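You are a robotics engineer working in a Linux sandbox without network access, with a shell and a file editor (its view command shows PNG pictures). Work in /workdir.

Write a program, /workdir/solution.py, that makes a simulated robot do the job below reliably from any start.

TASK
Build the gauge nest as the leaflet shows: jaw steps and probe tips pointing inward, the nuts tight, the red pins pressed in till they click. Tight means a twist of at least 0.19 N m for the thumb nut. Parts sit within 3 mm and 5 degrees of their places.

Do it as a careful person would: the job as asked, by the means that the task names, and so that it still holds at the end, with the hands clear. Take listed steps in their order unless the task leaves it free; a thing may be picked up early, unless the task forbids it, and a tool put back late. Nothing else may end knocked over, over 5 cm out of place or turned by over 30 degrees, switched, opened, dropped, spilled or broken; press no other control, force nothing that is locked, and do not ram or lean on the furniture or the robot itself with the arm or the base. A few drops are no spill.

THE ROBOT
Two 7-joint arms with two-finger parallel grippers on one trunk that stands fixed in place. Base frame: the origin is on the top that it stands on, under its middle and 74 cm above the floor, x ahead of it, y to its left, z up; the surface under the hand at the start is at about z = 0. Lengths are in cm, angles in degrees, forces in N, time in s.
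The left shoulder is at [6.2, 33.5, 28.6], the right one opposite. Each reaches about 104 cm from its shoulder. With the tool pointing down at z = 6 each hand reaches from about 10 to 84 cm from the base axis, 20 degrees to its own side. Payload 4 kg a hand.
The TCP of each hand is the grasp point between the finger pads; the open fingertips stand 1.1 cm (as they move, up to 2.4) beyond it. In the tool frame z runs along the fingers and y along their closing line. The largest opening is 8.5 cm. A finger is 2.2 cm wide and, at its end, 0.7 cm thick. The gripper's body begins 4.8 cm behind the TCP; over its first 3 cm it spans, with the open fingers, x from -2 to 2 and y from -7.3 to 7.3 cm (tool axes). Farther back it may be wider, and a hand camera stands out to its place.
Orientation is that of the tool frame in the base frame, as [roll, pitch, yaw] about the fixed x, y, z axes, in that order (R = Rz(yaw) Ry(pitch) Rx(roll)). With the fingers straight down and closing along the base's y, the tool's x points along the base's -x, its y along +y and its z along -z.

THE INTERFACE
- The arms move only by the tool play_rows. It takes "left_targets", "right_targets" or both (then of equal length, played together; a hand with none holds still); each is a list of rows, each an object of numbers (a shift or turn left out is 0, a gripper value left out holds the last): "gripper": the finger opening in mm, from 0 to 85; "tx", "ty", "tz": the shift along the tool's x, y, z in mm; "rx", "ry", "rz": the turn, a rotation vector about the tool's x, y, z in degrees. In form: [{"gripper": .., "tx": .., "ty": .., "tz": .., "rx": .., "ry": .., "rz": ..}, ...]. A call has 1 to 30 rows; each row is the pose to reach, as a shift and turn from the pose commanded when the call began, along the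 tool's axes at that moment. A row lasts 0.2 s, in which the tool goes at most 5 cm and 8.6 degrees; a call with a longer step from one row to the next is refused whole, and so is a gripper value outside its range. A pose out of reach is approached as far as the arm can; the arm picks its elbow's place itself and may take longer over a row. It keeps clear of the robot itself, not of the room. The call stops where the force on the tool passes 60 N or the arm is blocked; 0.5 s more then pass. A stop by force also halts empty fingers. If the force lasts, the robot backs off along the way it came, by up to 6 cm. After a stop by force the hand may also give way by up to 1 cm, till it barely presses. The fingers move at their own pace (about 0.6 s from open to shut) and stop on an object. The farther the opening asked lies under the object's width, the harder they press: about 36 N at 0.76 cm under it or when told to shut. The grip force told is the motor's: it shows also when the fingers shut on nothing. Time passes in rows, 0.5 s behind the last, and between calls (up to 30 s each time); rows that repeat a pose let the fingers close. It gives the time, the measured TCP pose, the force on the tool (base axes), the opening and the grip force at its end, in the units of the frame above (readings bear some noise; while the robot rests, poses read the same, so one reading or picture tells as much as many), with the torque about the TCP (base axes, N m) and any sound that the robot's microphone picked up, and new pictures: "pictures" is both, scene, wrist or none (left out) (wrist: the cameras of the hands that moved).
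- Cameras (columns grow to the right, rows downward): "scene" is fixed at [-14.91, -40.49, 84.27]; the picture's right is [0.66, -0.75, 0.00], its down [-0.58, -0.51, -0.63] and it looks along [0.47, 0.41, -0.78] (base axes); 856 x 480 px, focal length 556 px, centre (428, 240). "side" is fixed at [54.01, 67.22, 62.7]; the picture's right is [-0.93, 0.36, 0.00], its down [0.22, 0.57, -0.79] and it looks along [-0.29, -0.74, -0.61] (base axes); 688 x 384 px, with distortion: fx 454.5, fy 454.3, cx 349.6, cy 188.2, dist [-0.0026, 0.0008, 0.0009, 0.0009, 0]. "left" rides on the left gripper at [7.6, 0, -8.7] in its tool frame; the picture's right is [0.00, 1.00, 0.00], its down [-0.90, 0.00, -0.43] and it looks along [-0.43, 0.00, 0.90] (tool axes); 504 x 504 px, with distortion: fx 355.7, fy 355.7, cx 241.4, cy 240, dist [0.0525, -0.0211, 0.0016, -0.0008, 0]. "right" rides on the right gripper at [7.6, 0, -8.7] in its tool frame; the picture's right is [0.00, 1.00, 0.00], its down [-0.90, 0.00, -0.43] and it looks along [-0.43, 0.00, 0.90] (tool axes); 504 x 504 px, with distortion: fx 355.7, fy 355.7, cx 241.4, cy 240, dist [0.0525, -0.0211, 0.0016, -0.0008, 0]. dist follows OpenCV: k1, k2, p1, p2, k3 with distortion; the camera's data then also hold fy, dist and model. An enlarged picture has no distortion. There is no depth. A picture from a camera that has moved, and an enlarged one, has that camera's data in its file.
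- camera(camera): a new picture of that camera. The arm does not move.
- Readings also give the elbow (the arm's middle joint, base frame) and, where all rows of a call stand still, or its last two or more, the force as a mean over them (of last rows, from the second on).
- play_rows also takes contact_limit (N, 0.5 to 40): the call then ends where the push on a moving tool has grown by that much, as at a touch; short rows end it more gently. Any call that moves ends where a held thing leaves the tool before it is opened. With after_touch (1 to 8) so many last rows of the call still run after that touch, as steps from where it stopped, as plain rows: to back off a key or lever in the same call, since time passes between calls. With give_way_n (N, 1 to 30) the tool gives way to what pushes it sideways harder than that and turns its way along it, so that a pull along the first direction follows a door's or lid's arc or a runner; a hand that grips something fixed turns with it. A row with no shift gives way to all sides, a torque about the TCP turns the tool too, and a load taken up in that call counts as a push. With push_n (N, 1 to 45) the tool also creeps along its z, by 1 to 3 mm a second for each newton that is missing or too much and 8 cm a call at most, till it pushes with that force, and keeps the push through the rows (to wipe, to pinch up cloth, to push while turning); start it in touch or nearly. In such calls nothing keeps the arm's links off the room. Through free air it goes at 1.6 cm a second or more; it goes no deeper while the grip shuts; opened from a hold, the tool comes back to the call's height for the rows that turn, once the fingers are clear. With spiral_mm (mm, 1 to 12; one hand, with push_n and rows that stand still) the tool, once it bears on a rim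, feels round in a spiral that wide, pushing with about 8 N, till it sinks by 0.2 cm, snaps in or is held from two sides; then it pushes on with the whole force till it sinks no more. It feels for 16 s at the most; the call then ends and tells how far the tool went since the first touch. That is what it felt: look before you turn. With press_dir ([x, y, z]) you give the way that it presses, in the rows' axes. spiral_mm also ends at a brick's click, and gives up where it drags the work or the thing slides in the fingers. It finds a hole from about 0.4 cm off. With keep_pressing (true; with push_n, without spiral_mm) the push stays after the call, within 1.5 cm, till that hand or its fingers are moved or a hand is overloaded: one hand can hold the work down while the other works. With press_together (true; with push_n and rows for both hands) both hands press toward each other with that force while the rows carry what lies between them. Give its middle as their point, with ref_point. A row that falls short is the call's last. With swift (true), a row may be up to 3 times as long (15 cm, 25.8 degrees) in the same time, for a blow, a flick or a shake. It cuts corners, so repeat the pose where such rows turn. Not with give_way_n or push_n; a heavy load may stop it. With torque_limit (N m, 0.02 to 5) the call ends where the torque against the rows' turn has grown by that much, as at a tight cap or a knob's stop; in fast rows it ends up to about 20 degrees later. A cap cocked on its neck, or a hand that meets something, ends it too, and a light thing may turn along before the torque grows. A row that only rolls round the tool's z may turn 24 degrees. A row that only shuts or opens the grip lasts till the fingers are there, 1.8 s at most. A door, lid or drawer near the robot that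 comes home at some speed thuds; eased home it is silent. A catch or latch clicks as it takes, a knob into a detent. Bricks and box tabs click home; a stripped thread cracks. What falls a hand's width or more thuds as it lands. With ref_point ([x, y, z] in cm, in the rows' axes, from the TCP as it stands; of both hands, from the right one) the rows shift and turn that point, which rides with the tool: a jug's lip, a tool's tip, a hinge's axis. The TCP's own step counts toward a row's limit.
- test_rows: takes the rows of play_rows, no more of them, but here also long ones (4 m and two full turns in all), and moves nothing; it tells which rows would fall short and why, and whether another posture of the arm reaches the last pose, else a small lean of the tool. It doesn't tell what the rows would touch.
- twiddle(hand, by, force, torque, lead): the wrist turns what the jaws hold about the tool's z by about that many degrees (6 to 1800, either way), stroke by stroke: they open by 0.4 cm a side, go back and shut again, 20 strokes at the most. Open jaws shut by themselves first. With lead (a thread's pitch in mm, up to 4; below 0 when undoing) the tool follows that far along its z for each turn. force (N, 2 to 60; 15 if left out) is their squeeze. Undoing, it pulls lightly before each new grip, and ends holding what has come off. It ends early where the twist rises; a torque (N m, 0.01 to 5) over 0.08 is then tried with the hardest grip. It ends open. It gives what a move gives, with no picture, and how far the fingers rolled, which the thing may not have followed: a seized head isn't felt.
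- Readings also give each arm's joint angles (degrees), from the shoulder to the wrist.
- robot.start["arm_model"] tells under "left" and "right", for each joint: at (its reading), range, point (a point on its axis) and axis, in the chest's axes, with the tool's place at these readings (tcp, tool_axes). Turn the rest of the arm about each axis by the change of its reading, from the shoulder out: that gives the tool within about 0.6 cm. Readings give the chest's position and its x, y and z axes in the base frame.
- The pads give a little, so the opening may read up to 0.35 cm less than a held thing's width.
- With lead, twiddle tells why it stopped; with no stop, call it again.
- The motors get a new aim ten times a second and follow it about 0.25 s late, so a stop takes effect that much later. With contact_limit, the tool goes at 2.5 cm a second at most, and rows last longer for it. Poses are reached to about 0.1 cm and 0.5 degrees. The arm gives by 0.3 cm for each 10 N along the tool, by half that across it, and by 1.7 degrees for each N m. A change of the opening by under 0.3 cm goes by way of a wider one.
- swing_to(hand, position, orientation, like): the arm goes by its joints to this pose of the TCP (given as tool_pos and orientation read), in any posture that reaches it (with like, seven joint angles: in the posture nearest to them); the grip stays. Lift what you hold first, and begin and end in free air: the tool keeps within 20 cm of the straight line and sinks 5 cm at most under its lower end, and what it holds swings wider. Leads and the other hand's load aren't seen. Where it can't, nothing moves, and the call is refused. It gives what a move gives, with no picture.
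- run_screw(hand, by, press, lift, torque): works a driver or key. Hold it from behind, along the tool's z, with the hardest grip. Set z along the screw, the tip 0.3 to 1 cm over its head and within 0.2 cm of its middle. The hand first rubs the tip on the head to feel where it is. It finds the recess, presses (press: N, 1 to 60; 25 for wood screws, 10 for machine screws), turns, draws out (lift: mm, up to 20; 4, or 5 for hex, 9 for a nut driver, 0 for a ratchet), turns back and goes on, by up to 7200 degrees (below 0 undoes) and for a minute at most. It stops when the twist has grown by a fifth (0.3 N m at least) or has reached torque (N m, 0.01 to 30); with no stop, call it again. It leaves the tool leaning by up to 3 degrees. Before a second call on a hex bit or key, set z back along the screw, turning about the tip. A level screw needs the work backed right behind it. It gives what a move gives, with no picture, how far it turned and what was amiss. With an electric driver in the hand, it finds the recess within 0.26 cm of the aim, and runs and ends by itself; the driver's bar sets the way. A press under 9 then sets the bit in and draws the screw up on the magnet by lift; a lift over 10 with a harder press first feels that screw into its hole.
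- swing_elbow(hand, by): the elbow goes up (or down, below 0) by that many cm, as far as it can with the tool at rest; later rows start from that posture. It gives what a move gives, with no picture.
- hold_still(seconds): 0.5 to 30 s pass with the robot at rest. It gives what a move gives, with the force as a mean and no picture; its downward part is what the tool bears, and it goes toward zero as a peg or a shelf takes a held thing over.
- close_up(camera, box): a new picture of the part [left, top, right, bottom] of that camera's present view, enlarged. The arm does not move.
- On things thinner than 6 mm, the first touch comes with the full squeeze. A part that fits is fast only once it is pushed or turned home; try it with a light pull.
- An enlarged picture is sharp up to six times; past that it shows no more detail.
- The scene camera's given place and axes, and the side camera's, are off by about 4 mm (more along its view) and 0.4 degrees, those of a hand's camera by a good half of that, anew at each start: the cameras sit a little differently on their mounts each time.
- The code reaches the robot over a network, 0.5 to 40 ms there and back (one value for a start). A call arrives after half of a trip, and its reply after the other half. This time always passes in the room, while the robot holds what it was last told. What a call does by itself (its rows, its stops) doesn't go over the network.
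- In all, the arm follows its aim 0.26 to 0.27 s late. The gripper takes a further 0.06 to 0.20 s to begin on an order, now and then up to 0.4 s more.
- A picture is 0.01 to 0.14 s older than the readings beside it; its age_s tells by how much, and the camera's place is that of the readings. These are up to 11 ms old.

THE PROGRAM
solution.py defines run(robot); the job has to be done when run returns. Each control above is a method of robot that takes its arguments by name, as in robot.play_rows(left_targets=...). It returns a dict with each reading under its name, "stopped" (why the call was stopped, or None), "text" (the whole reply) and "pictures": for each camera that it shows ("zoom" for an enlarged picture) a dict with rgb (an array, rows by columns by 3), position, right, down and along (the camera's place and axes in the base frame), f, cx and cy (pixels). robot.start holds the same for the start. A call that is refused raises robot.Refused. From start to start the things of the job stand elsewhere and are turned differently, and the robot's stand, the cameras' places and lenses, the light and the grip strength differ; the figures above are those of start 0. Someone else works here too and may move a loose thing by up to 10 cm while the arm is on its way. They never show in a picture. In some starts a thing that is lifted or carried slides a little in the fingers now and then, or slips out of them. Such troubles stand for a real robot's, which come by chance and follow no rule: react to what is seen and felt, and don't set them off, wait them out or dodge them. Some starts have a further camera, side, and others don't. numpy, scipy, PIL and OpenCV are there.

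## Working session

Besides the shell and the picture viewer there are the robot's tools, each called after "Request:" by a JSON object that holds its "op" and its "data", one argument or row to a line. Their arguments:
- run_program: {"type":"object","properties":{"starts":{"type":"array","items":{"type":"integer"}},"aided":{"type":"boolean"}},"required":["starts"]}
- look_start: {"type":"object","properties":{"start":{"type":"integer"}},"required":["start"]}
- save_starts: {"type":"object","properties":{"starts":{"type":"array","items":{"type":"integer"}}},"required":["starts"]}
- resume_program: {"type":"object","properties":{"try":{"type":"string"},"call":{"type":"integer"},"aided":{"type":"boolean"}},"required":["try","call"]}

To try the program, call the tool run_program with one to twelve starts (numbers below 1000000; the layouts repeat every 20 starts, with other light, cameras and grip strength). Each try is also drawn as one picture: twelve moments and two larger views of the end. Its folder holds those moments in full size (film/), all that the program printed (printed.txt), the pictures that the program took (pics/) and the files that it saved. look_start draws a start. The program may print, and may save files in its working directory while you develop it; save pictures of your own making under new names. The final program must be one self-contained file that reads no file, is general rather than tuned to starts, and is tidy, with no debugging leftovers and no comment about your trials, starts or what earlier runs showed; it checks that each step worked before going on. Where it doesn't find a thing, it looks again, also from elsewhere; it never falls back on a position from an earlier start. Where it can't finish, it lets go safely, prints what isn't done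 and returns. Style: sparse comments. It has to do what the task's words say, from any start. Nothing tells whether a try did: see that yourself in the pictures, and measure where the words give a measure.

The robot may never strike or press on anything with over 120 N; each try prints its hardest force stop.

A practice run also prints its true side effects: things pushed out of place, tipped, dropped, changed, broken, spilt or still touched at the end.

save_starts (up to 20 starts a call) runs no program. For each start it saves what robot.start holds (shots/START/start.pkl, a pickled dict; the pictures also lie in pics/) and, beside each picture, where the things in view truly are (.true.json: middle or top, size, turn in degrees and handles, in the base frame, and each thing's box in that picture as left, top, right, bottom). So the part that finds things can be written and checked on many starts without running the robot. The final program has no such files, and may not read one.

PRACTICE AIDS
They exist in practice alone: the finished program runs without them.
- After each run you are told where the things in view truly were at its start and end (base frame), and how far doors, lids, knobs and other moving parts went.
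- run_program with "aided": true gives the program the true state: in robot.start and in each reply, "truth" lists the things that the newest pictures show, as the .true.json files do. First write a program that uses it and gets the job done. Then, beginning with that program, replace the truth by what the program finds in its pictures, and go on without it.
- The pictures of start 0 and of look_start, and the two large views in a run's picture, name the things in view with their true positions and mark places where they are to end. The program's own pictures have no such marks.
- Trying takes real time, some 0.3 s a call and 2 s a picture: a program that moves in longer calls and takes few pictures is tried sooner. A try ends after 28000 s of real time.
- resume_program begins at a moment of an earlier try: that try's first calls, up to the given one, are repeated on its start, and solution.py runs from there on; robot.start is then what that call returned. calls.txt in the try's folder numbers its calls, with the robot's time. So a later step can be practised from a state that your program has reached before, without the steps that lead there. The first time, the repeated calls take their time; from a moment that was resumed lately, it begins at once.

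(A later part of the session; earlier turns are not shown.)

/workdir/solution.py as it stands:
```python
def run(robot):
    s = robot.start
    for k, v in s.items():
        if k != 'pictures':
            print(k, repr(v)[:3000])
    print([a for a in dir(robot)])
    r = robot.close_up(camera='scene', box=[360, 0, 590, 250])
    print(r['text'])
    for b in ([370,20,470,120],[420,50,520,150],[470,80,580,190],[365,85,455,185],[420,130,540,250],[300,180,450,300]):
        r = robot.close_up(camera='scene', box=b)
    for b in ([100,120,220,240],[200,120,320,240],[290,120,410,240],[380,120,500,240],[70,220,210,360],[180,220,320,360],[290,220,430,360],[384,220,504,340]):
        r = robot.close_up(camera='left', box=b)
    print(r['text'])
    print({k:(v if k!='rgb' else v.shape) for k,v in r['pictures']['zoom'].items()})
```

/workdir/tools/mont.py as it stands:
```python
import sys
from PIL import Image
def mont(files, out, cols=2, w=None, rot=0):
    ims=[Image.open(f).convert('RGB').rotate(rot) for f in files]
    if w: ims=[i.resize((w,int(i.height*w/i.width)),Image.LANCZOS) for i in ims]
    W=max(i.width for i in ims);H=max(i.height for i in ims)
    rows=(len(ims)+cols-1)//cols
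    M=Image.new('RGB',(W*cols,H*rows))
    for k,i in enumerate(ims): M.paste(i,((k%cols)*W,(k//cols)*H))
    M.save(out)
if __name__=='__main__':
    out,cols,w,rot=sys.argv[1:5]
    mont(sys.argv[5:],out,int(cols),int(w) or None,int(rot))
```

View /workdir/v/s0.png

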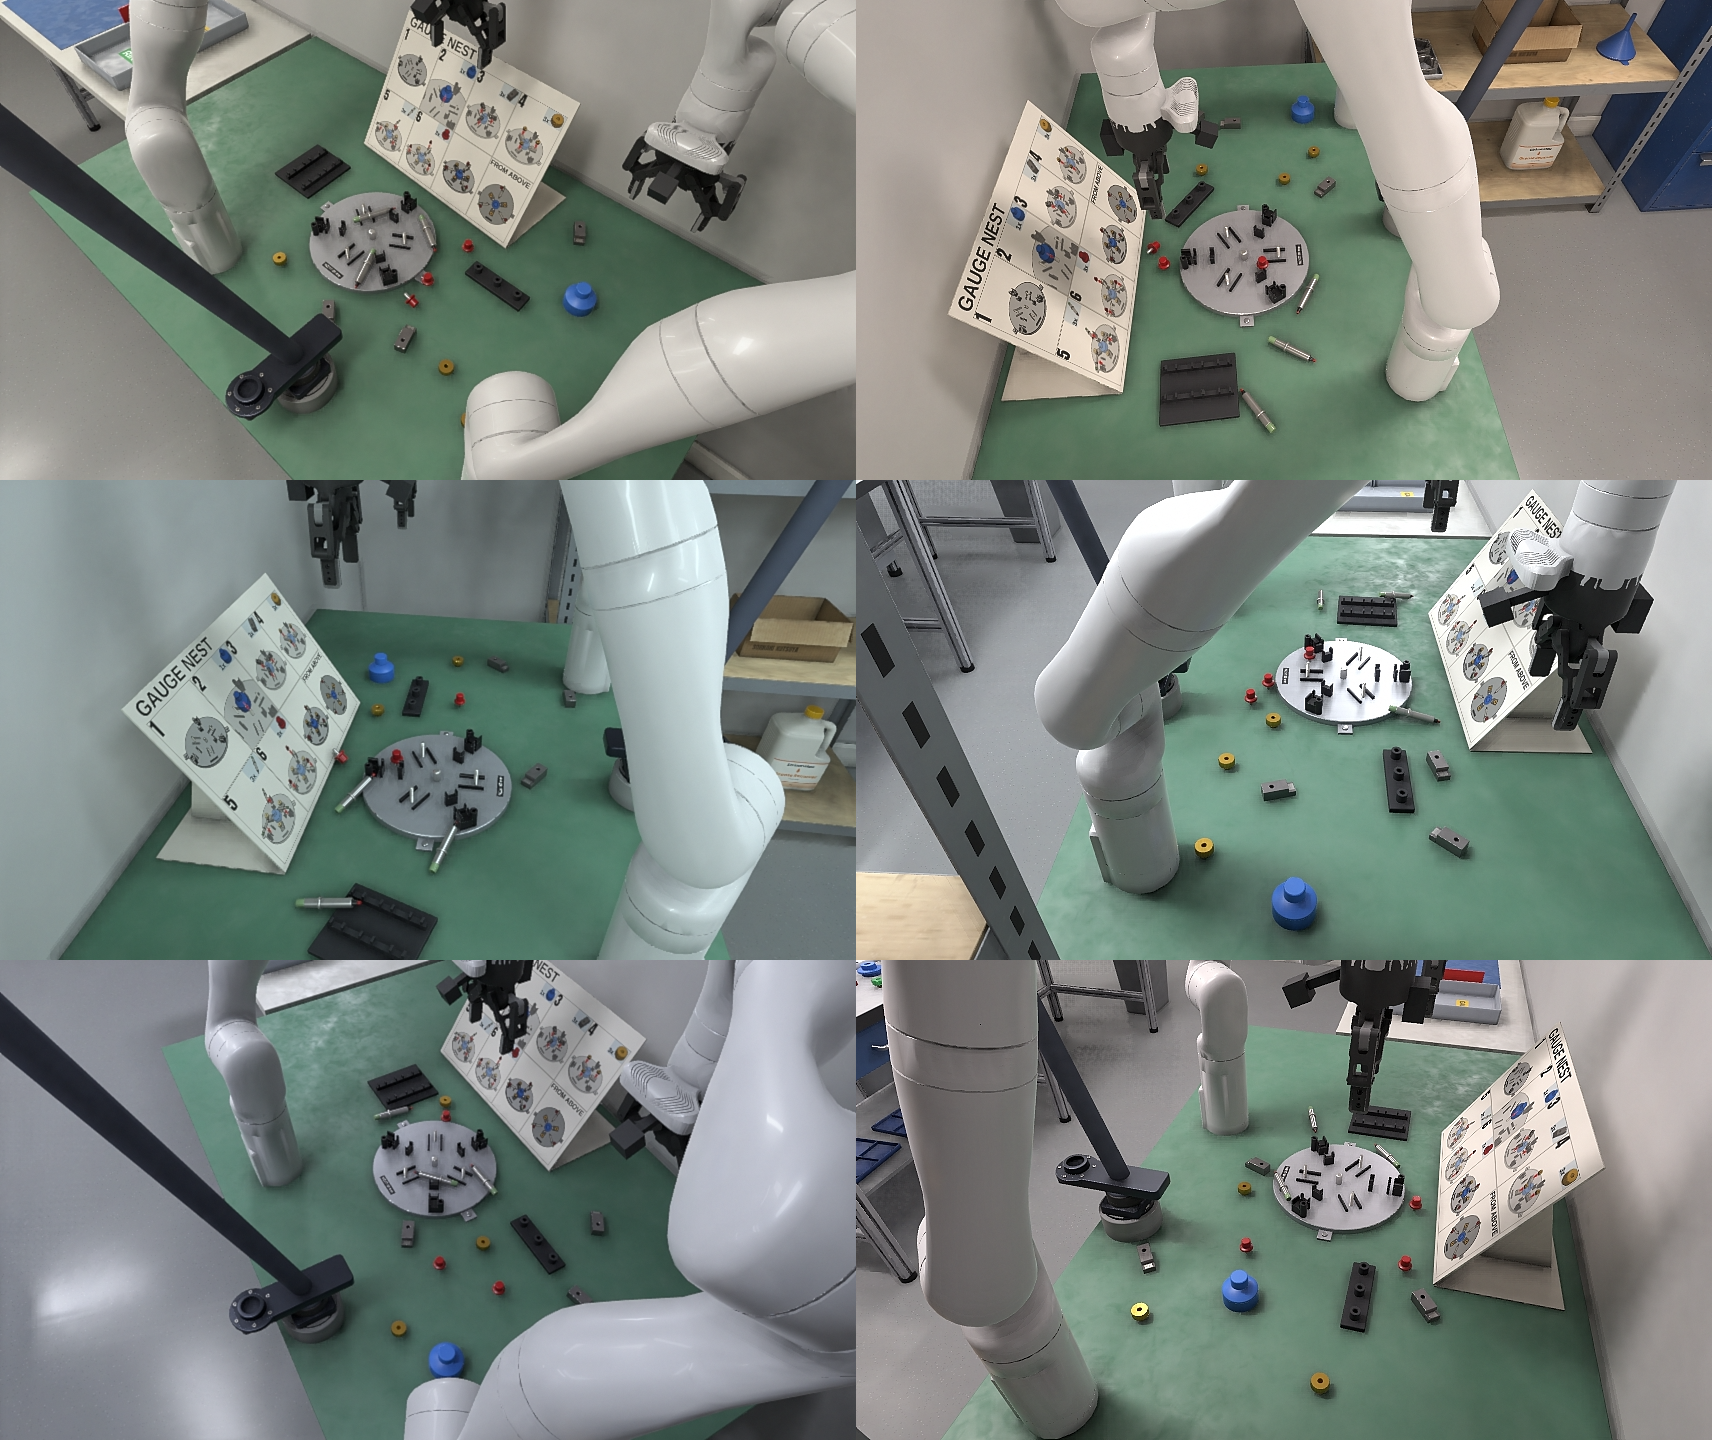

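View /workdir/v/s1.png

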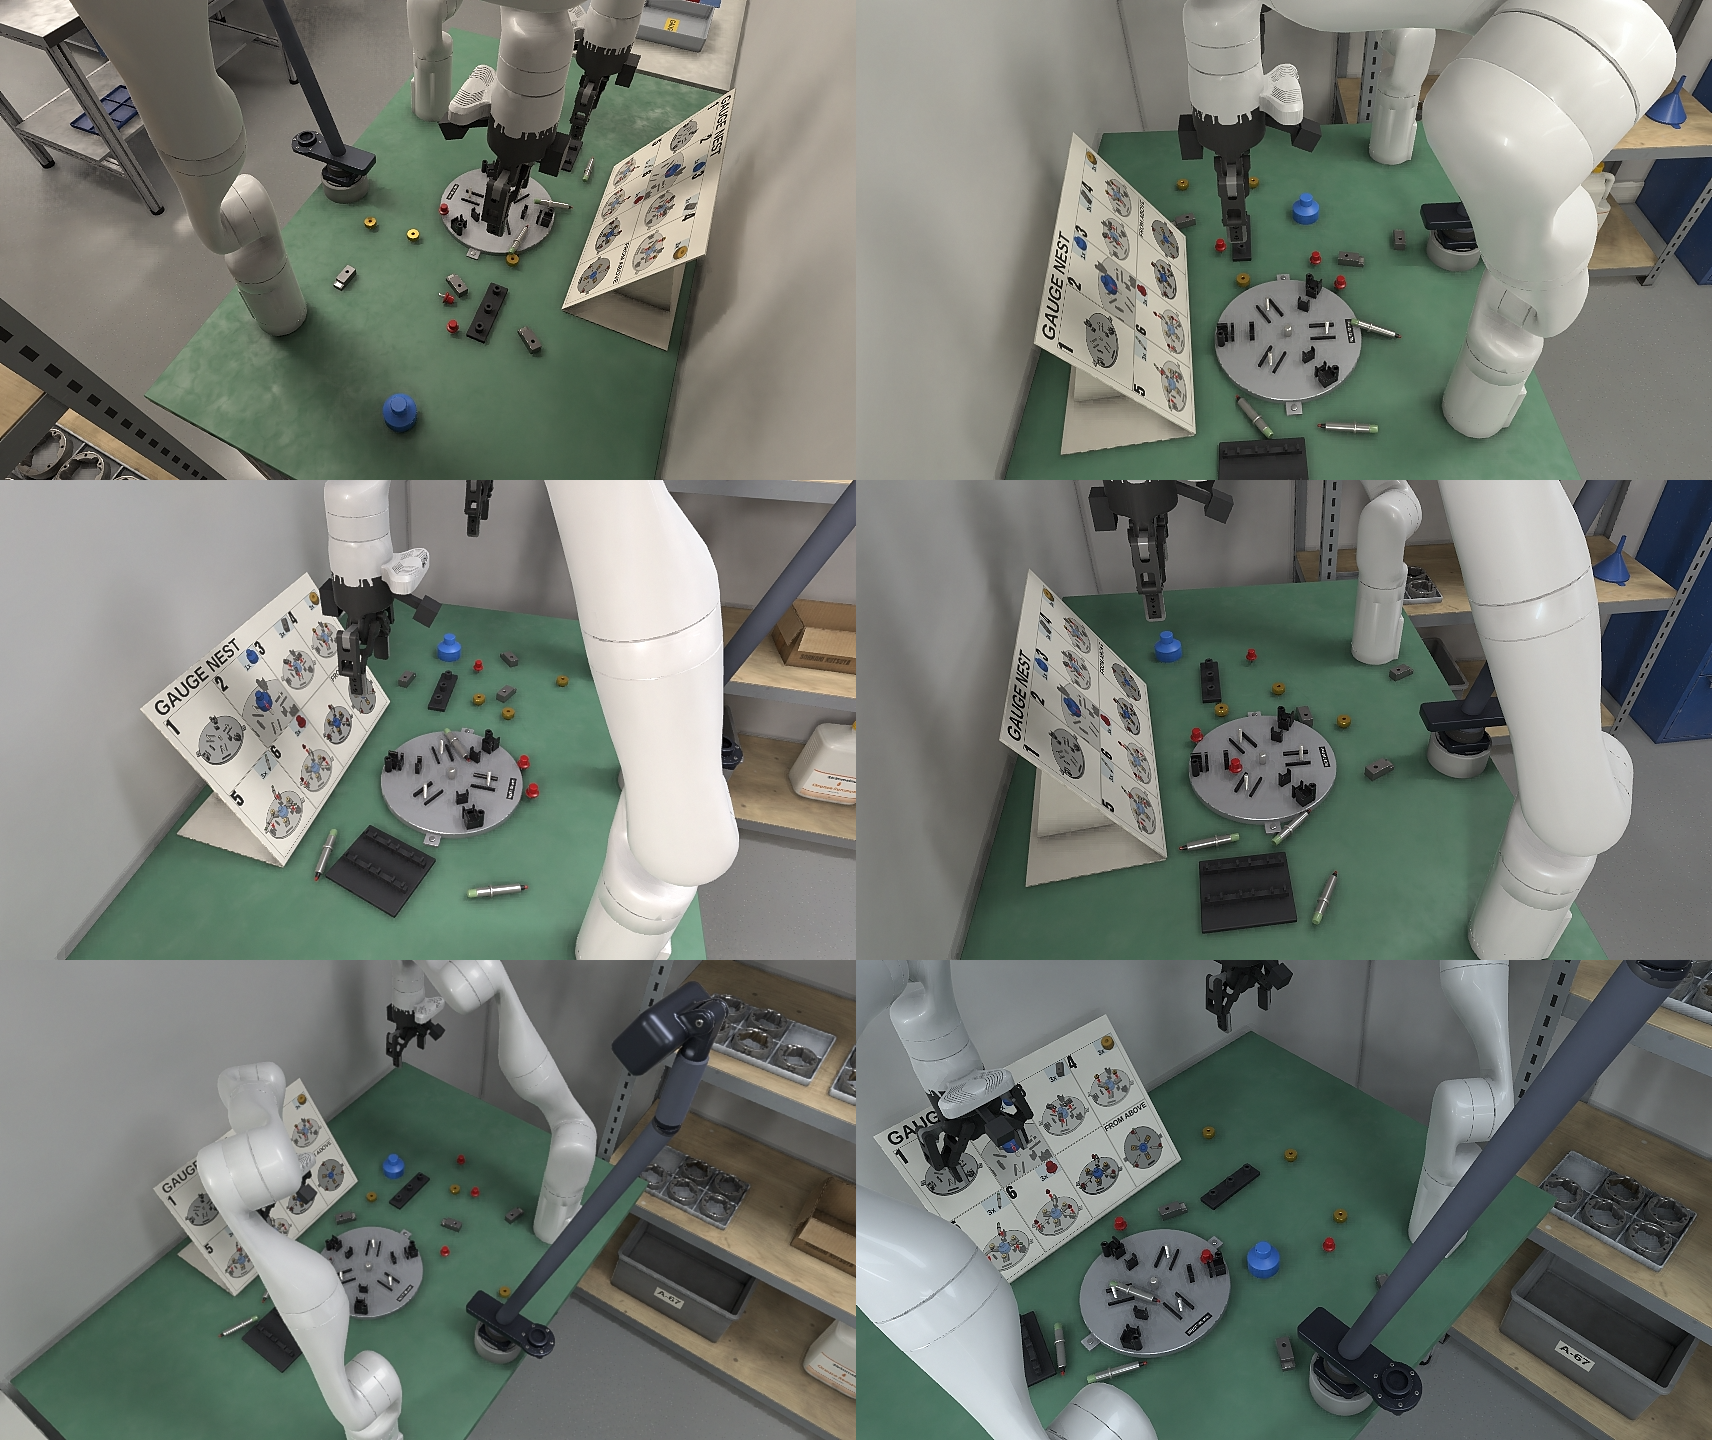

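View /workdir/v/s2.png

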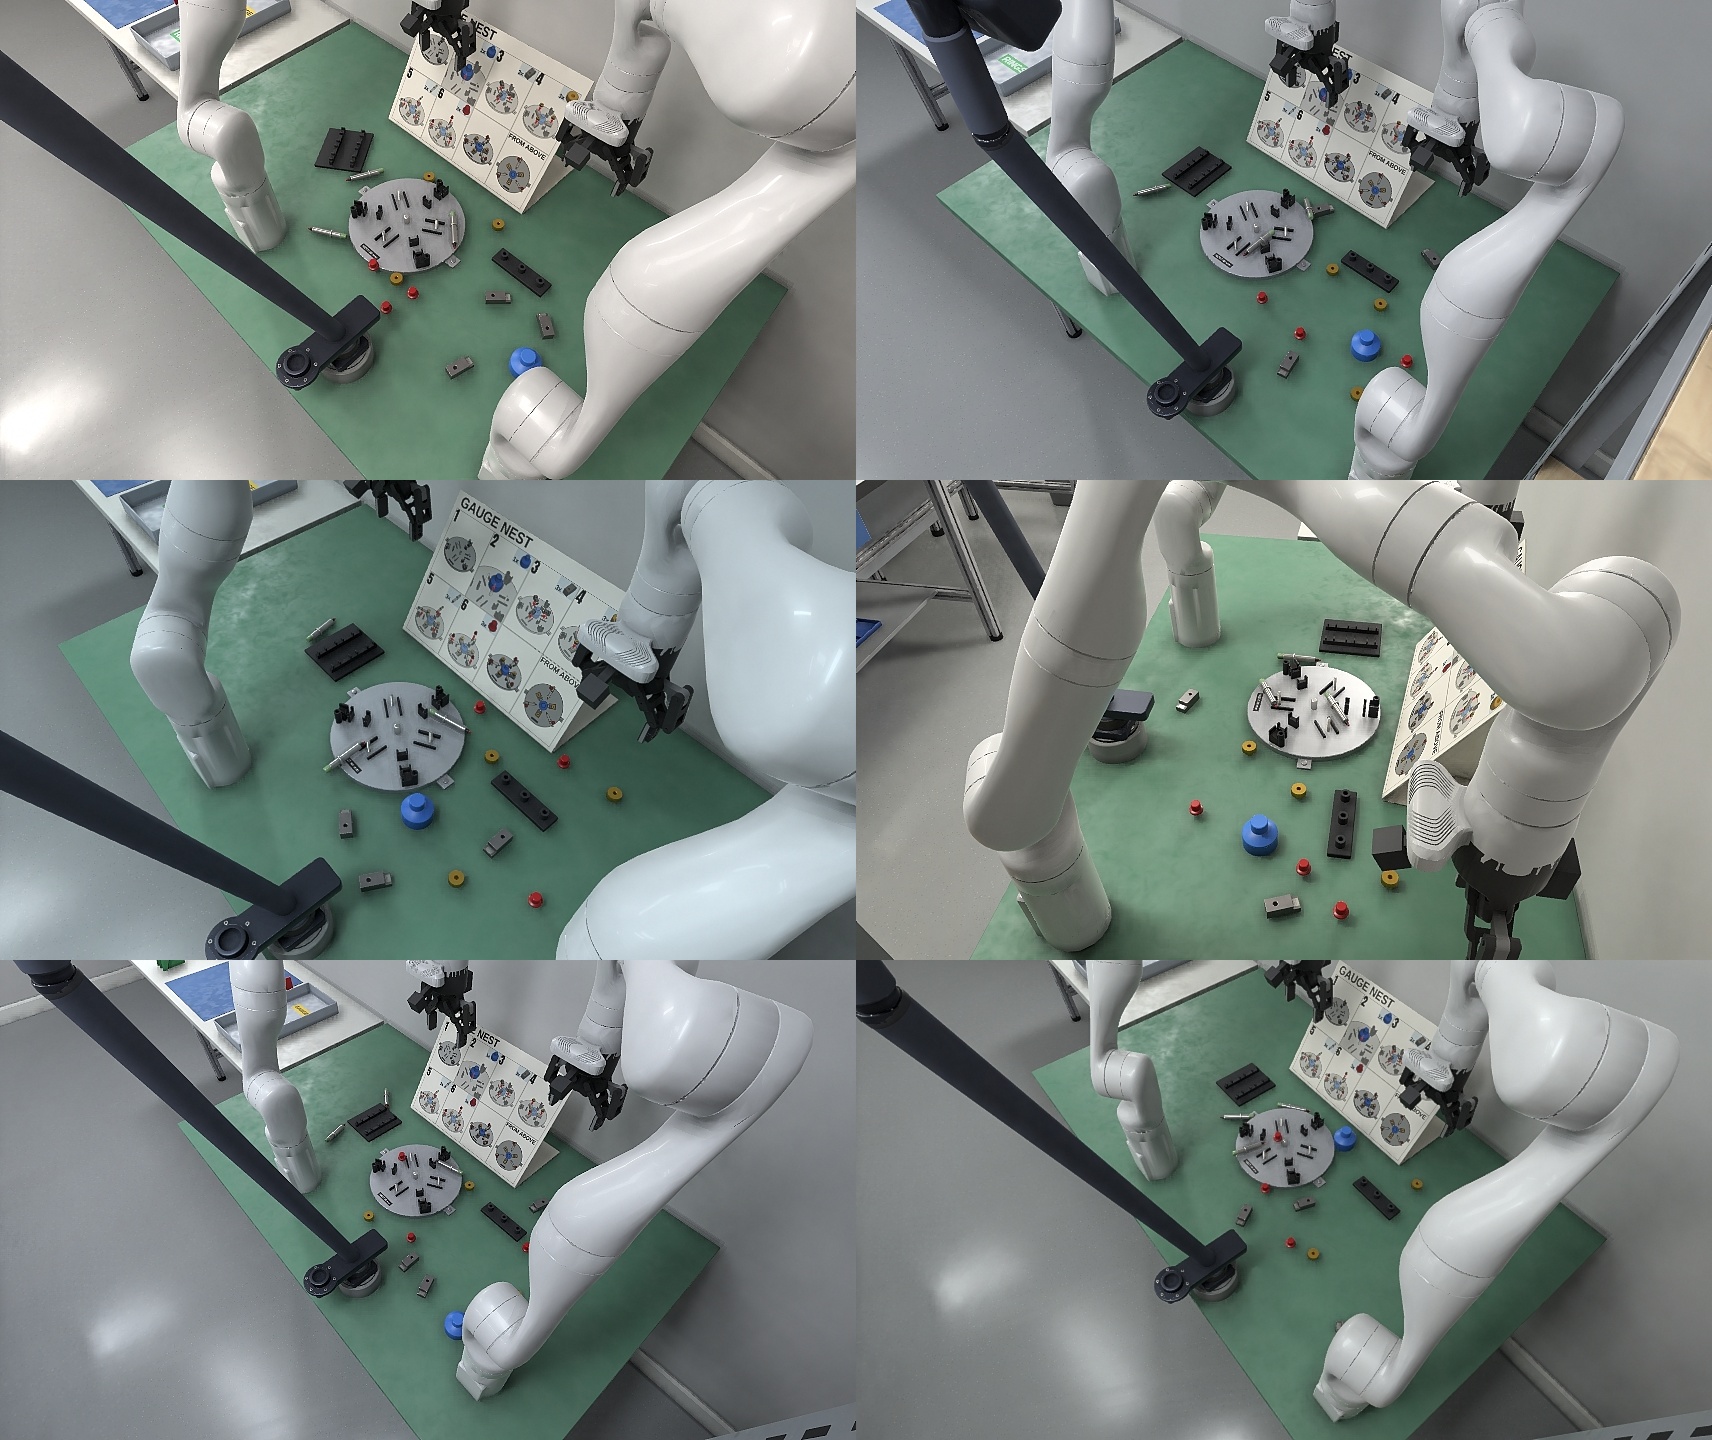

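Request:
{"op": "look_start", "data": {
  "start": 19
}}

```text
t: 0.0
left_tool_pos: [43.57, 14.65, 31.14]
left_orientation: [180.0, 0.0, 180.0]
left_wrist_force: [-0.7, -0.5, 0.3]
left_moment: [0.02, -0.02, -0.01]
left_gripper_width: 8.53
left_grasp_force: 0.2
left_joint angles: [7.6, 17.3, -24.9, 86.8, 7.4, 77.5, 146.9]
left_elbow: [18.09, 31.82, 68.55]
right_tool_pos: [47.0, -27.31, 32.39]
right_orientation: [180.0, 0.1, 180.0]
right_wrist_force: [1.6, 0.3, -0.4]
right_moment: [-0.02, -0.01, -0.02]
right_gripper_width: 8.52
right_grasp_force: 0.0
right_joint angles: [-38.3, 33.5, -79.0, 85.0, 32.8, 88.1, 140.2]
right_elbow: [23.32, -47.9, 64.29]
chest position: [0.0, 0.0, 28.6]
chest axes: [[1.0, 0.0004, 0.0], [-0.0004, 1.0, 0.0], [0.0, 0.0, 1.0]]
pictures: runs/003_start19/pics/000_scene.png, runs/003_start19/pics/000_right.png, runs/003_start19/pics/000_left.png, runs/003_start19/pics/000_side.png
```

```bash
cd /workdir; python3 tools/mont.py v/a.png 2 0 0 runs/003_start19/pics/000_{scene,side,left,right}.png
```

```text
(no output)
```

View /workdir/v/a.png

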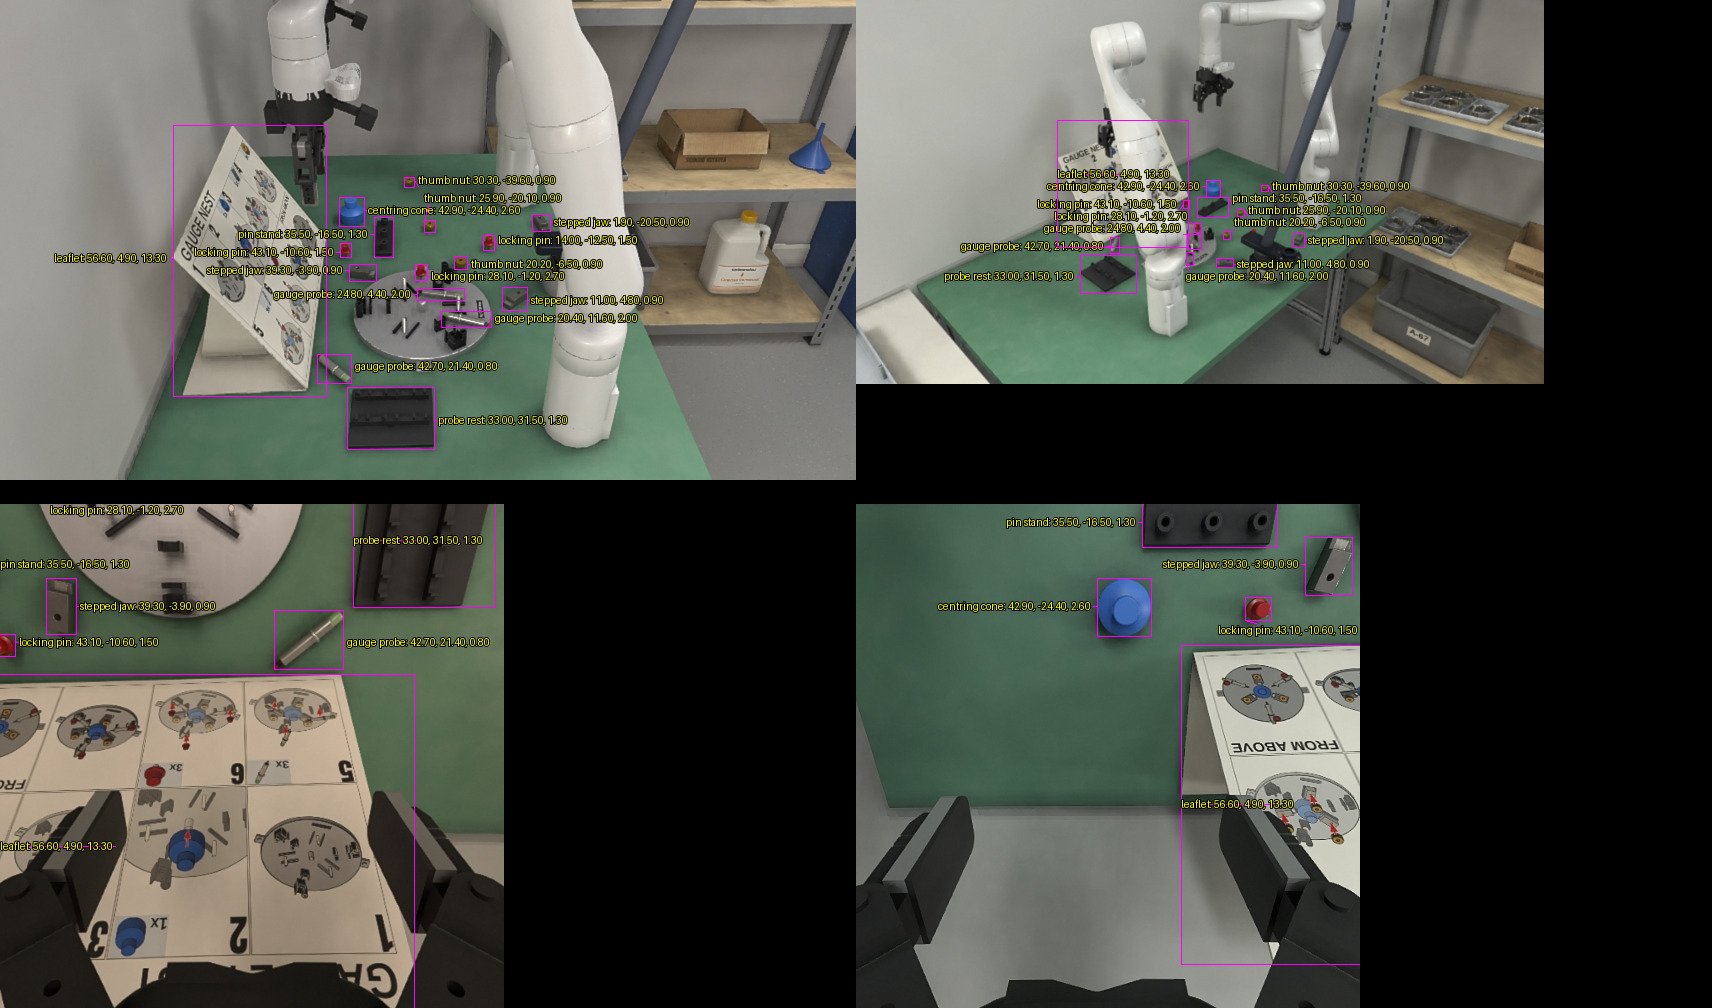

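```bash
cd /workdir; mkdir -p src; cat > src/x0.py <<'EOF'
import math, pickle, os, time
import numpy as np
from scipy.spatial.transform import Rotation as Rot

def rpy(o): return Rot.from_euler('xyz', o, degrees=True).as_matrix()
def Rz(a): return Rot.from_euler('z', a, degrees=True).as_matrix()
def Ry(a): return Rot.from_euler('y', a, degrees=True).as_matrix()
def Rx(a): return Rot.from_euler('x', a, degrees=True).as_matrix()
DOWN = np.diag([-1., 1., -1.])
LOG = []
class X:
    def __init__(s, robot):
        s.robot = robot; s.r = robot.start
    def pose(s, h):
        return np.array(s.r[h + '_tool_pos']), rpy(s.r[h + '_orientation'])
    def rows(s, h, p, R, step=4.0, turn=8.0, via=0):
        p0, R0 = s.pose(h)
        d = R0.T @ (np.array(p) - p0) * 10
        rv = Rot.from_matrix(R0.T @ R).as_rotvec(degrees=True)
        n = max(1, math.ceil(np.linalg.norm(d) / 10 / step), math.ceil(np.linalg.norm(rv) / turn))
        return [dict(zip(('tx','ty','tz','rx','ry','rz'), map(float, np.r_[d, rv] * k / n))) for k in range(1, n + 1)]
    def play(s, h, rows, **kw):
        s.r = s.robot.play_rows(**{h + '_targets': rows}, **kw)
        if s.r['stopped']: print('STOP', s.r['stopped'])
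        return s.r
    def move(s, h, p, R, fix=1, step=4.0, **kw):
        for k in range(1 + fix):
            s.play(h, s.rows(h, p, R, step)[:30], **kw)
            p1, R1 = s.pose(h)
            print('move', h, np.round(p, 2), 'err', np.round(p1 - p, 2), np.round(Rot.from_matrix(R1 @ R.T).as_rotvec(degrees=True), 2), s.r[h + '_joint angles'], s.r['t'])
            if s.r['stopped']: break
        return s.r
    def grip(s, h, w):
        return s.play(h, [{'gripper': w}])
    def shot(s, cam, box=None, tag=''):
        r = s.robot.close_up(camera=cam, box=[float(b) for b in box]) if box is not None else s.robot.camera(camera=cam)
        pic = list(r['pictures'].values())[0]
        LOG.append(dict(pic, cam=cam, tag=tag, state={k: v for k, v in s.r.items() if k != 'pictures'}, reply={k: v for k, v in r.items() if k != 'pictures'}))
        return pic
    def look(s, h, target, dist, R):
        cam = np.array([7.6, 0, -8.7]); al = np.array([-.43, 0, .9028])
        p = np.array(target) - R @ (cam + al * dist)
        s.move(h, p, R, fix=0)
    def zoom(s, h, target, k, tag=''):
        p, R = s.pose(h)
        q = R.T @ (np.array(target) - p) - [7.6, 0, -8.7]
        z = q @ [-.43, 0, .9028]; u = 241.4 + 355.7 * q[1] / z; v = 240 + 355.7 * (q @ [-.9028, 0, -.43]) / z
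        w = 252 / k
        u = np.clip(u, w, 504 - w); v = np.clip(v, w, 504 - w)
        return s.shot(h, [u - w, v - w, u + w, v + w], tag)
def dump(): pickle.dump(LOG, open('log.pkl', 'wb'))
EOF
cat src/x0.py > solution.py; cat >> solution.py <<'EOF'
def run(robot):
    print(os.getcwd(), os.path.exists('/workdir/src'), os.cpu_count())
    x = X(robot)
    t0=time.time()
    r = robot.test_rows(left_targets=[{'rz': 90}, {'rz': 100}]); print(r)
    r = robot.test_rows(left_targets=[{'rz': -90}, {'rz': -180}, {'rz': -270}]); print(r)
    x.move('right', [35, -35, 30], DOWN)
    print(x.r['text'])
    C = [32.5, 18, 1.2]
    x.move('left', [33, 18, 24], DOWN)
    x.shot('left'); print(LOG[-1]['reply'], {k:v for k,v in LOG[-1].items() if k not in('rgb','state','reply')})
    for yaw in (0, 60, 120, 180, 240):
        R = Rz(yaw) @ DOWN
        x.look('left', C, 30, R)
        x.shot('left', [0,0,504,504], f'full{yaw}')
        x.zoom('left', C, 1.6, f'z{yaw}')
    print(time.time()-t0)
    dump()
EOF
```

```text
(no output)
```

Request:
{"op": "run_program", "data": {
  "starts": [7]
}}

```text
start 7: the program ran to its end; ended at 18 s after 22 calls; force stops 0; side effects: none; picture: runs/004_start7/film.png
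truly, at the start (base frame, cm): centring cone middle [27.3, -12.4, 2.6], turned -83.0 degrees; stepped jaw middle [52.3, -11.4, 0.9], turned -160.0 degrees; gauge probe middle [18.2, 17.9, 1.2], turned -18.0 degrees; stepped jaw middle [9.7, -3.7, 0.9], turned 82.0 degrees; gauge probe middle [25.4, 35.0, 0.8], turned 171.0 degrees; stepped jaw middle [19.9, 1.3, 0.9], turned -12.0 degrees; gauge probe middle [39.2, 32.1, 0.8], turned 125.0 degrees; thumb nut middle [40.3, 5.4, 0.9], turned 24.0 degrees; locking pin middle [26.7, 1.4, 1.5], turned -126.0 degrees; thumb nut middle [53.0, -23.1, 0.9], turned 43.0 degrees; locking pin middle [44.5, -3.2, 1.5], turned -164.0 degrees; thumb nut middle [37.8, -22.8, 0.9], turned -158.0 degrees; locking pin middle [22.9, 7.7, 1.5], turned -123.0 degrees; leaflet middle [59.2, 14.4, 13.3], turned -85.0 degrees; pin stand middle [40.5, -6.5, 1.3], turned -90.0 degrees; probe rest middle [38.0, 41.5, 1.3], turned -90.0 degrees
truly, at the end (base frame, cm): centring cone middle [27.3, -12.4, 2.6], turned -83.0 degrees; stepped jaw middle [52.3, -11.4, 0.9], turned -160.0 degrees; gauge probe middle [18.2, 17.9, 1.2], turned -18.0 degrees; stepped jaw middle [9.7, -3.7, 0.9], turned 82.0 degrees; gauge probe middle [25.4, 35.0, 0.8], turned 171.0 degrees; stepped jaw middle [19.9, 1.3, 0.9], turned -12.0 degrees; gauge probe middle [39.2, 32.1, 0.8], turned 125.0 degrees; thumb nut middle [40.3, 5.4, 0.9], turned 24.0 degrees; locking pin middle [26.7, 1.4, 1.5], turned -126.0 degrees; thumb nut middle [53.0, -23.1, 0.9], turned 43.0 degrees; locking pin middle [44.5, -3.2, 1.5], turned -164.0 degrees; thumb nut middle [37.8, -22.8, 0.9], turned -158.0 degrees; locking pin middle [22.9, 7.7, 1.5], turned -123.0 degrees;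 probe rest middle [38.0, 41.5, 1.3], turned -90.0 degrees; leaflet middle [59.2, 14.4, 13.3], turned -85.0 degrees; pin stand middle [40.5, -6.5, 1.3], turned -90.0 degrees
ld fall short': 'row 1, 2 (row 1: joint 6, 7 at its end (1 is at the shoulder); short by 0.2 cm and 10.0 degrees; another posture of the arm reaches the last pose)', 'pictures': {}}
{'stopped': None, 'text': 'every row is in reach', 'every row is in reach': '', 'pictures': {}}
move right [ 35 -35  30] err [-0.06 -0.1  -0.06] [0.1 0.  0.1] [70.8, -8.1, 68.6, 110.7, 7.8, 72.4, 175.2] 5.1
move right [ 35 -35  30] err [0.08 0.01 0.06] [0.  0.  0.1] [72.4, -8.3, 69.5, 110.4, 8.1, 72.6, 174.6] 5.8
t: 5.8
left_tool_pos: [39.59, 23.46, 34.39]
left_orientation: [-180.0, 0.0, -179.9]
left_wrist_force: [0.0, -0.3, -0.3]
left_moment: [-0.01, -0.01, 0.04]
left_gripper_width: 8.53
left_grasp_force: 0.0
left_joint angles: [-42.6, 34.2, -97.9, 92.6, 33.9, 92.3, 124.6]
left_elbow: [22.31, 49.53, 63.62]
right_tool_pos: [35.08, -34.99, 30.06]
right_orientation: [180.0, 0.0, -179.9]
right_wrist_force: [0.2, 0.1, 0.4]
right_moment: [0.0, -0.01, 0.0]
right_gripper_width: 8.5
right_grasp_force: 0.0
right_joint angles: [72.4, -8.3, 69.5, 110.4, 8.1, 72.6, 174.6]
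right_elbow: [5.06, -38.47, 70.41]
right joints allow a turn about the tool's z of: [350.0, -70.0]
chest position: [0.0, 0.01, 28.56]
chest axes: [[1.0, 0.0, 0.0], [0.0, 1.0, 0.0], [0.0, 0.0, 1.0]]
move left [33 18 24] err [-0.12 -0.1   0.06] [ 0.2 -0.1  0.1] [-34.1, 32.4, -92.5, 113.2, 34.4, 72.0, 109.0] 7.2
move left [33 18 24] err [0.13 0.03 0.03] [0.  0.  0.1] [-34.4, 32.8, -92.5, 113.1, 34.6, 72.0, 109.3] 7.9
{'stopped': None, 'text': 'taken', 'taken': ''} {'position': array([25.55, 18.04, 32.82]), 'right': array([-0.002 ,  1.    , -0.0016]), 'down': array([0.9034, 0.0025, 0.4287]), 'along': array([ 4.287e-01, -6.000e-04, -9.034e-01]), 'f': 355.7, 'cx': 241.4, 'cy': 240.0, 'fy': 355.7, 'dist': array([ 0.0525, -0.0211,  0.0016, -0.0008,  0.    ]), 'model': 'radial', 'age_s': 0.044, 'cam': 'left', 'tag': ''}
move left [27.2  18.   19.58] err [ 0.    0.14 -0.11] [-0.2 -0.1 -0.4] [-34.1, 30.1, -93.7, 126.1, 34.9, 60.9, 101.6] 8.9
move left [29.85 13.41 19.58] err [ 0.03 -0.1   0.02] [0.01 0.22 0.1 ] [-13.4, 20.6, -66.4, 118.3, 22.8, 55.5, 54.8] 11.2
move left [35.15 13.41 19.58] err [-0.1  -0.   -0.01] [-0.09 -0.05  0.1 ] [-1.9, 19.5, -45.6, 112.3, 16.9, 54.9, 8.0] 13.4
move left [37.8  18.   19.58] err [0.04 0.06 0.04] [0.  0.  0.1] [1.4, 16.3, -29.2, 112.3, 9.8, 53.7, -35.5] 15.6
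move left [35.15 22.59 19.58] err [-0.02 -0.08  0.01] [ 0.04 -0.14  0.1 ] [4.9, 9.5, -16.8, 119.6, 3.6, 51.2, -83.7] 17.9
25.949404001235962
```

```bash
cd /workdir; head -3 runs/004_start7/printed.txt | cut -c1-600; ls runs/004_start7 runs/004_start7/pics | head -50; cd runs/004_start7/pics; python3 /workdir/tools/mont.py /workdir/v/a.png 3 0 0 $(ls *zoom.png | sed -n '1p;2p;4p;6p;8p;10p')
```

```text
/workdir/runs/004_start7 True 2
{'stopped': None, 'text': 'left hand would fall short: row 1, 2 (row 1: joint 6, 7 at its end (1 is at the shoulder); short by 0.2 cm and 10.0 degrees; another posture of the arm reaches the last pose)', 'left hand would fall short': 'row 1, 2 (row 1: joint 6, 7 at its end (1 is at the shoulder); short by 0.2 cm and 10.0 degrees; another posture of the arm reaches the last pose)', 'pictures': {}}
{'stopped': None, 'text': 'every row is in reach', 'every row is in reach': '', 'pictures': {}}
runs/004_start7:
calls.txt
film
film.png
log.pkl
pics
printed.txt
solution.py

runs/004_start7/pics:
000_left.json
000_left.png
000_right.json
000_right.png
000_scene.json
000_scene.png
000_side.json
000_side.png
008_left.json
008_left.png
010_zoom.json
010_zoom.png
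011_zoom.json
011_zoom.png
014_zoom.json
014_zoom.png
015_zoom.json
015_zoom.png
017_zoom.json
017_zoom.png
018_zoom.json
018_zoom.png
020_zoom.json
020_zoom.png
021_zoom.json
021_zoom.png
024_zoom.json
024_zoom.png
025_zoom.json
025_zoom.png
```

View /workdir/v/a.png

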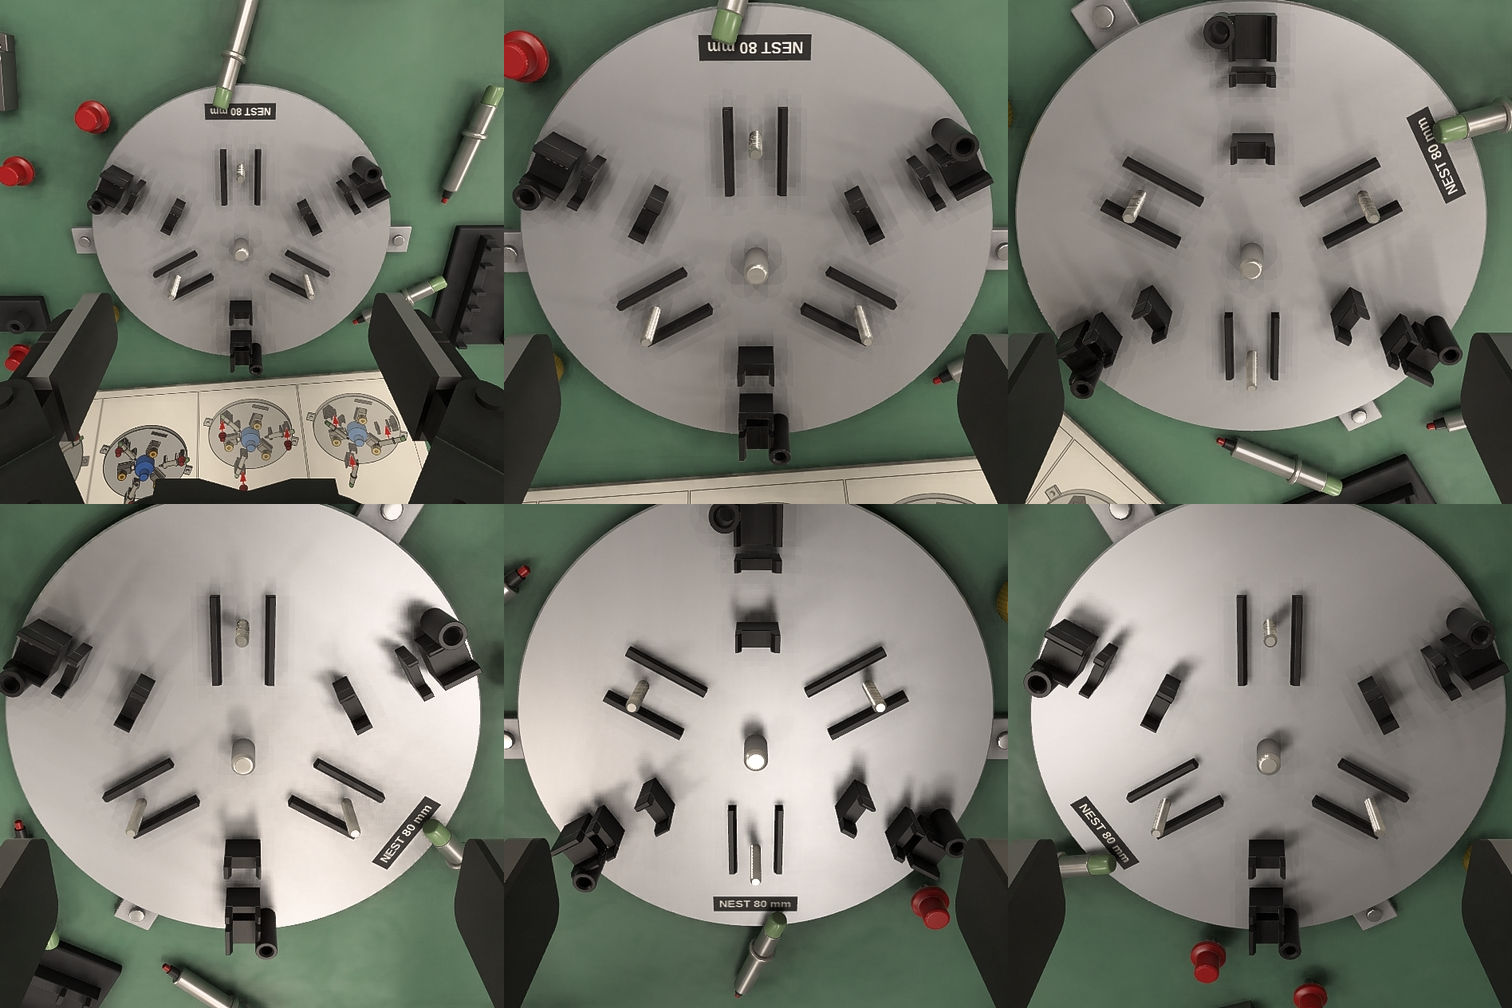

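```bash
cd /workdir; cat src/x0.py > solution.py; cat >> solution.py <<'EOF'
def run(robot):
    x = X(robot)
    x.move('right', [35, -35, 30], DOWN, fix=0)
    C = np.array([33, 18, 1.2])
    def at(r, a, z): return C + [r*math.cos(math.radians(a)), r*math.sin(math.radians(a)), z]
    x.move('left', [33, 18, 24], DOWN, fix=0)
    for yaw, tilt in ((0, 0), (0, 25), (60, 25), (60, -10), (120, -10), (120, 25), (180, 25), (150, -25), (210, -25), (240, 0)):
        R = Rz(yaw) @ DOWN @ Ry(tilt)
        x.look('left', C, 27, R)
        x.robot.hold_still(seconds=0.5)
        x.r = x.robot.hold_still(seconds=0.5)
        x.zoom('left', C, 1.5, f'plate {yaw} {tilt}')
        x.zoom('left', at(0,0,1), 6, f'spigot {yaw} {tilt}')
        for a in (0, 120, 240):
            x.zoom('left', at(9, a, 1.5), 4.5, f'cradle{a} {yaw} {tilt}')
            x.zoom('left', at(5.5, a+60, 1.5), 5, f'stud{a+60} {yaw} {tilt}')
    dump()
EOF
```

```text
(no output)
```

Request:
{"op": "run_program", "data": {
  "starts": [7]
}}

```text
start 7: the program ran to its end; ended at 49 s after 112 calls; force stops 0; side effects: none; picture: runs/005_start7/film.png
truly, at the start (base frame, cm): centring cone middle [27.3, -12.4, 2.6], turned -83.0 degrees; stepped jaw middle [52.3, -11.4, 0.9], turned -160.0 degrees; gauge probe middle [18.2, 17.9, 1.2], turned -18.0 degrees; stepped jaw middle [9.7, -3.7, 0.9], turned 82.0 degrees; gauge probe middle [25.4, 35.0, 0.8], turned 171.0 degrees; stepped jaw middle [19.9, 1.3, 0.9], turned -12.0 degrees; gauge probe middle [39.2, 32.1, 0.8], turned 125.0 degrees; thumb nut middle [40.3, 5.4, 0.9], turned 24.0 degrees; locking pin middle [26.7, 1.4, 1.5], turned -126.0 degrees; thumb nut middle [53.0, -23.1, 0.9], turned 43.0 degrees; locking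 pin middle [44.5, -3.2, 1.5], turned -164.0 degrees; thumb nut middle [37.8, -22.8, 0.9], turned -158.0 degrees; locking pin middle [22.9, 7.7, 1.5], turned -123.0 degrees; leaflet middle [59.2, 14.4, 13.3], turned -85.0 degrees; pin stand middle [40.5, -6.5, 1.3], turned -90.0 degrees; probe rest middle [38.0, 41.5, 1.3], turned -90.0 degrees
truly, at the end (base frame, cm): centring cone middle [27.3, -12.4, 2.6], turned -83.0 degrees; stepped jaw middle [52.3, -11.4, 0.9], turned -160.0 degrees; gauge probe middle [18.2, 17.9, 1.2], turned -18.0 degrees; stepped jaw middle [9.7, -3.7, 0.9], turned 82.0 degrees; gauge probe middle [25.4, 35.0, 0.8], turned 171.0 degrees; stepped jaw middle [19.9, 1.3, 0.9], turned -12.0 degrees; gauge probe middle [39.2, 32.1, 0.8], turned 125.0 degrees; thumb nut middle [40.3, 5.4, 0.9], turned 24.0 degrees; locking pin middle [26.7, 1.4, 1.5], turned -126.0 degrees; thumb nut middle [53.0, -23.1, 0.9], turned 43.0 degrees; locking pin middle [44.5, -3.2, 1.5], turned -164.0 degrees; thumb nut middle [37.8, -22.8, 0.9], turned -158.0 degrees; locking pin middle [22.9, 7.7, 1.5], turned -123.0 degrees; probe rest middle [38.0, 41.5, 1.3], turned -90.0 degrees; leaflet middle [59.2, 14.4, 13.3], turned -85.0 degrees; pin stand middle [40.5, -6.5, 1.3], turned -90.0 degrees
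move right [ 35 -35  30] err [-0.02 -0.04  0.01] [0.  0.  0.1] [70.7, -8.0, 68.4, 110.6, 7.7, 72.5, 175.3] 5.0
move left [33 18 24] err [ 0.06  0.01 -0.1 ] [ 0.2 -0.1  0.1] [-34.0, 32.7, -92.2, 113.2, 34.7, 72.0, 109.0] 6.4
move left [28.99 18.   16.88] err [-0.1  -0.04  0.15] [0.1 0.  0. ] [-28.2, 32.6, -85.9, 126.5, 39.5, 57.9, 99.4] 7.5
move left [35.99 18.   17.1 ] err [-0.06 -0.03 -0.12] [-0.27  0.3  -0.07] [-20.8, 54.8, -75.0, 97.2, 32.1, 84.5, 118.1] 11.2
move left [34.5  20.59 17.1 ] err [ 0.06 -0.06 -0.02] [-0.05 -0.29 -0.27] [-46.0, 40.5, -72.6, 116.8, 16.9, 53.6, 87.0] 15.7
move left [29.66 12.22 15.94] err [0.09 0.11 0.04] [ 0.22 -0.01  0.42] [10.5, 24.1, -51.8, 119.3, 33.5, 56.1, 37.2] 19.6
move left [36.34 12.22 15.94] err [-0.05 -0.08 -0.01] [-0.1   0.17 -0.17] [13.2, 29.5, -34.8, 104.5, 21.1, 62.5, 2.6] 24.0
move left [31.5  20.59 17.1 ] err [-0.01  0.02  0.05] [-0.13 -0.18 -0.16] [-70.7, 12.1, -81.0, 142.0, -21.3, 21.3, 70.6] 28.7
move left [30.01 18.   17.1 ] err [1.24 1.93 0.12] [  0.08   0.19 -45.8 ] [-78.9, 10.4, -97.2, 144.9, -6.4, 14.5, 35.3] 33.1
move left [41.88 12.87 13.71] err [ 0.05  0.05 -0.03] [ 0.19 -0.22 -0.03] [11.8, 47.0, -32.3, 81.5, 19.0, 83.1, -17.1] 38.0
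move left [41.88 23.13 13.71] err [-0.02 -0.02  0.1 ] [0.11 0.18 0.42] [-10.2, 37.3, -21.9, 96.8, -2.9, 67.7, -38.6] 42.5
move left [35.01 21.47 16.88] err [-0.01  0.17 -0.07] [ 0.12 -0.19  0.1 ] [13.5, 12.2, -9.2, 122.4, 3.0, 45.5, -84.8] 46.4
```

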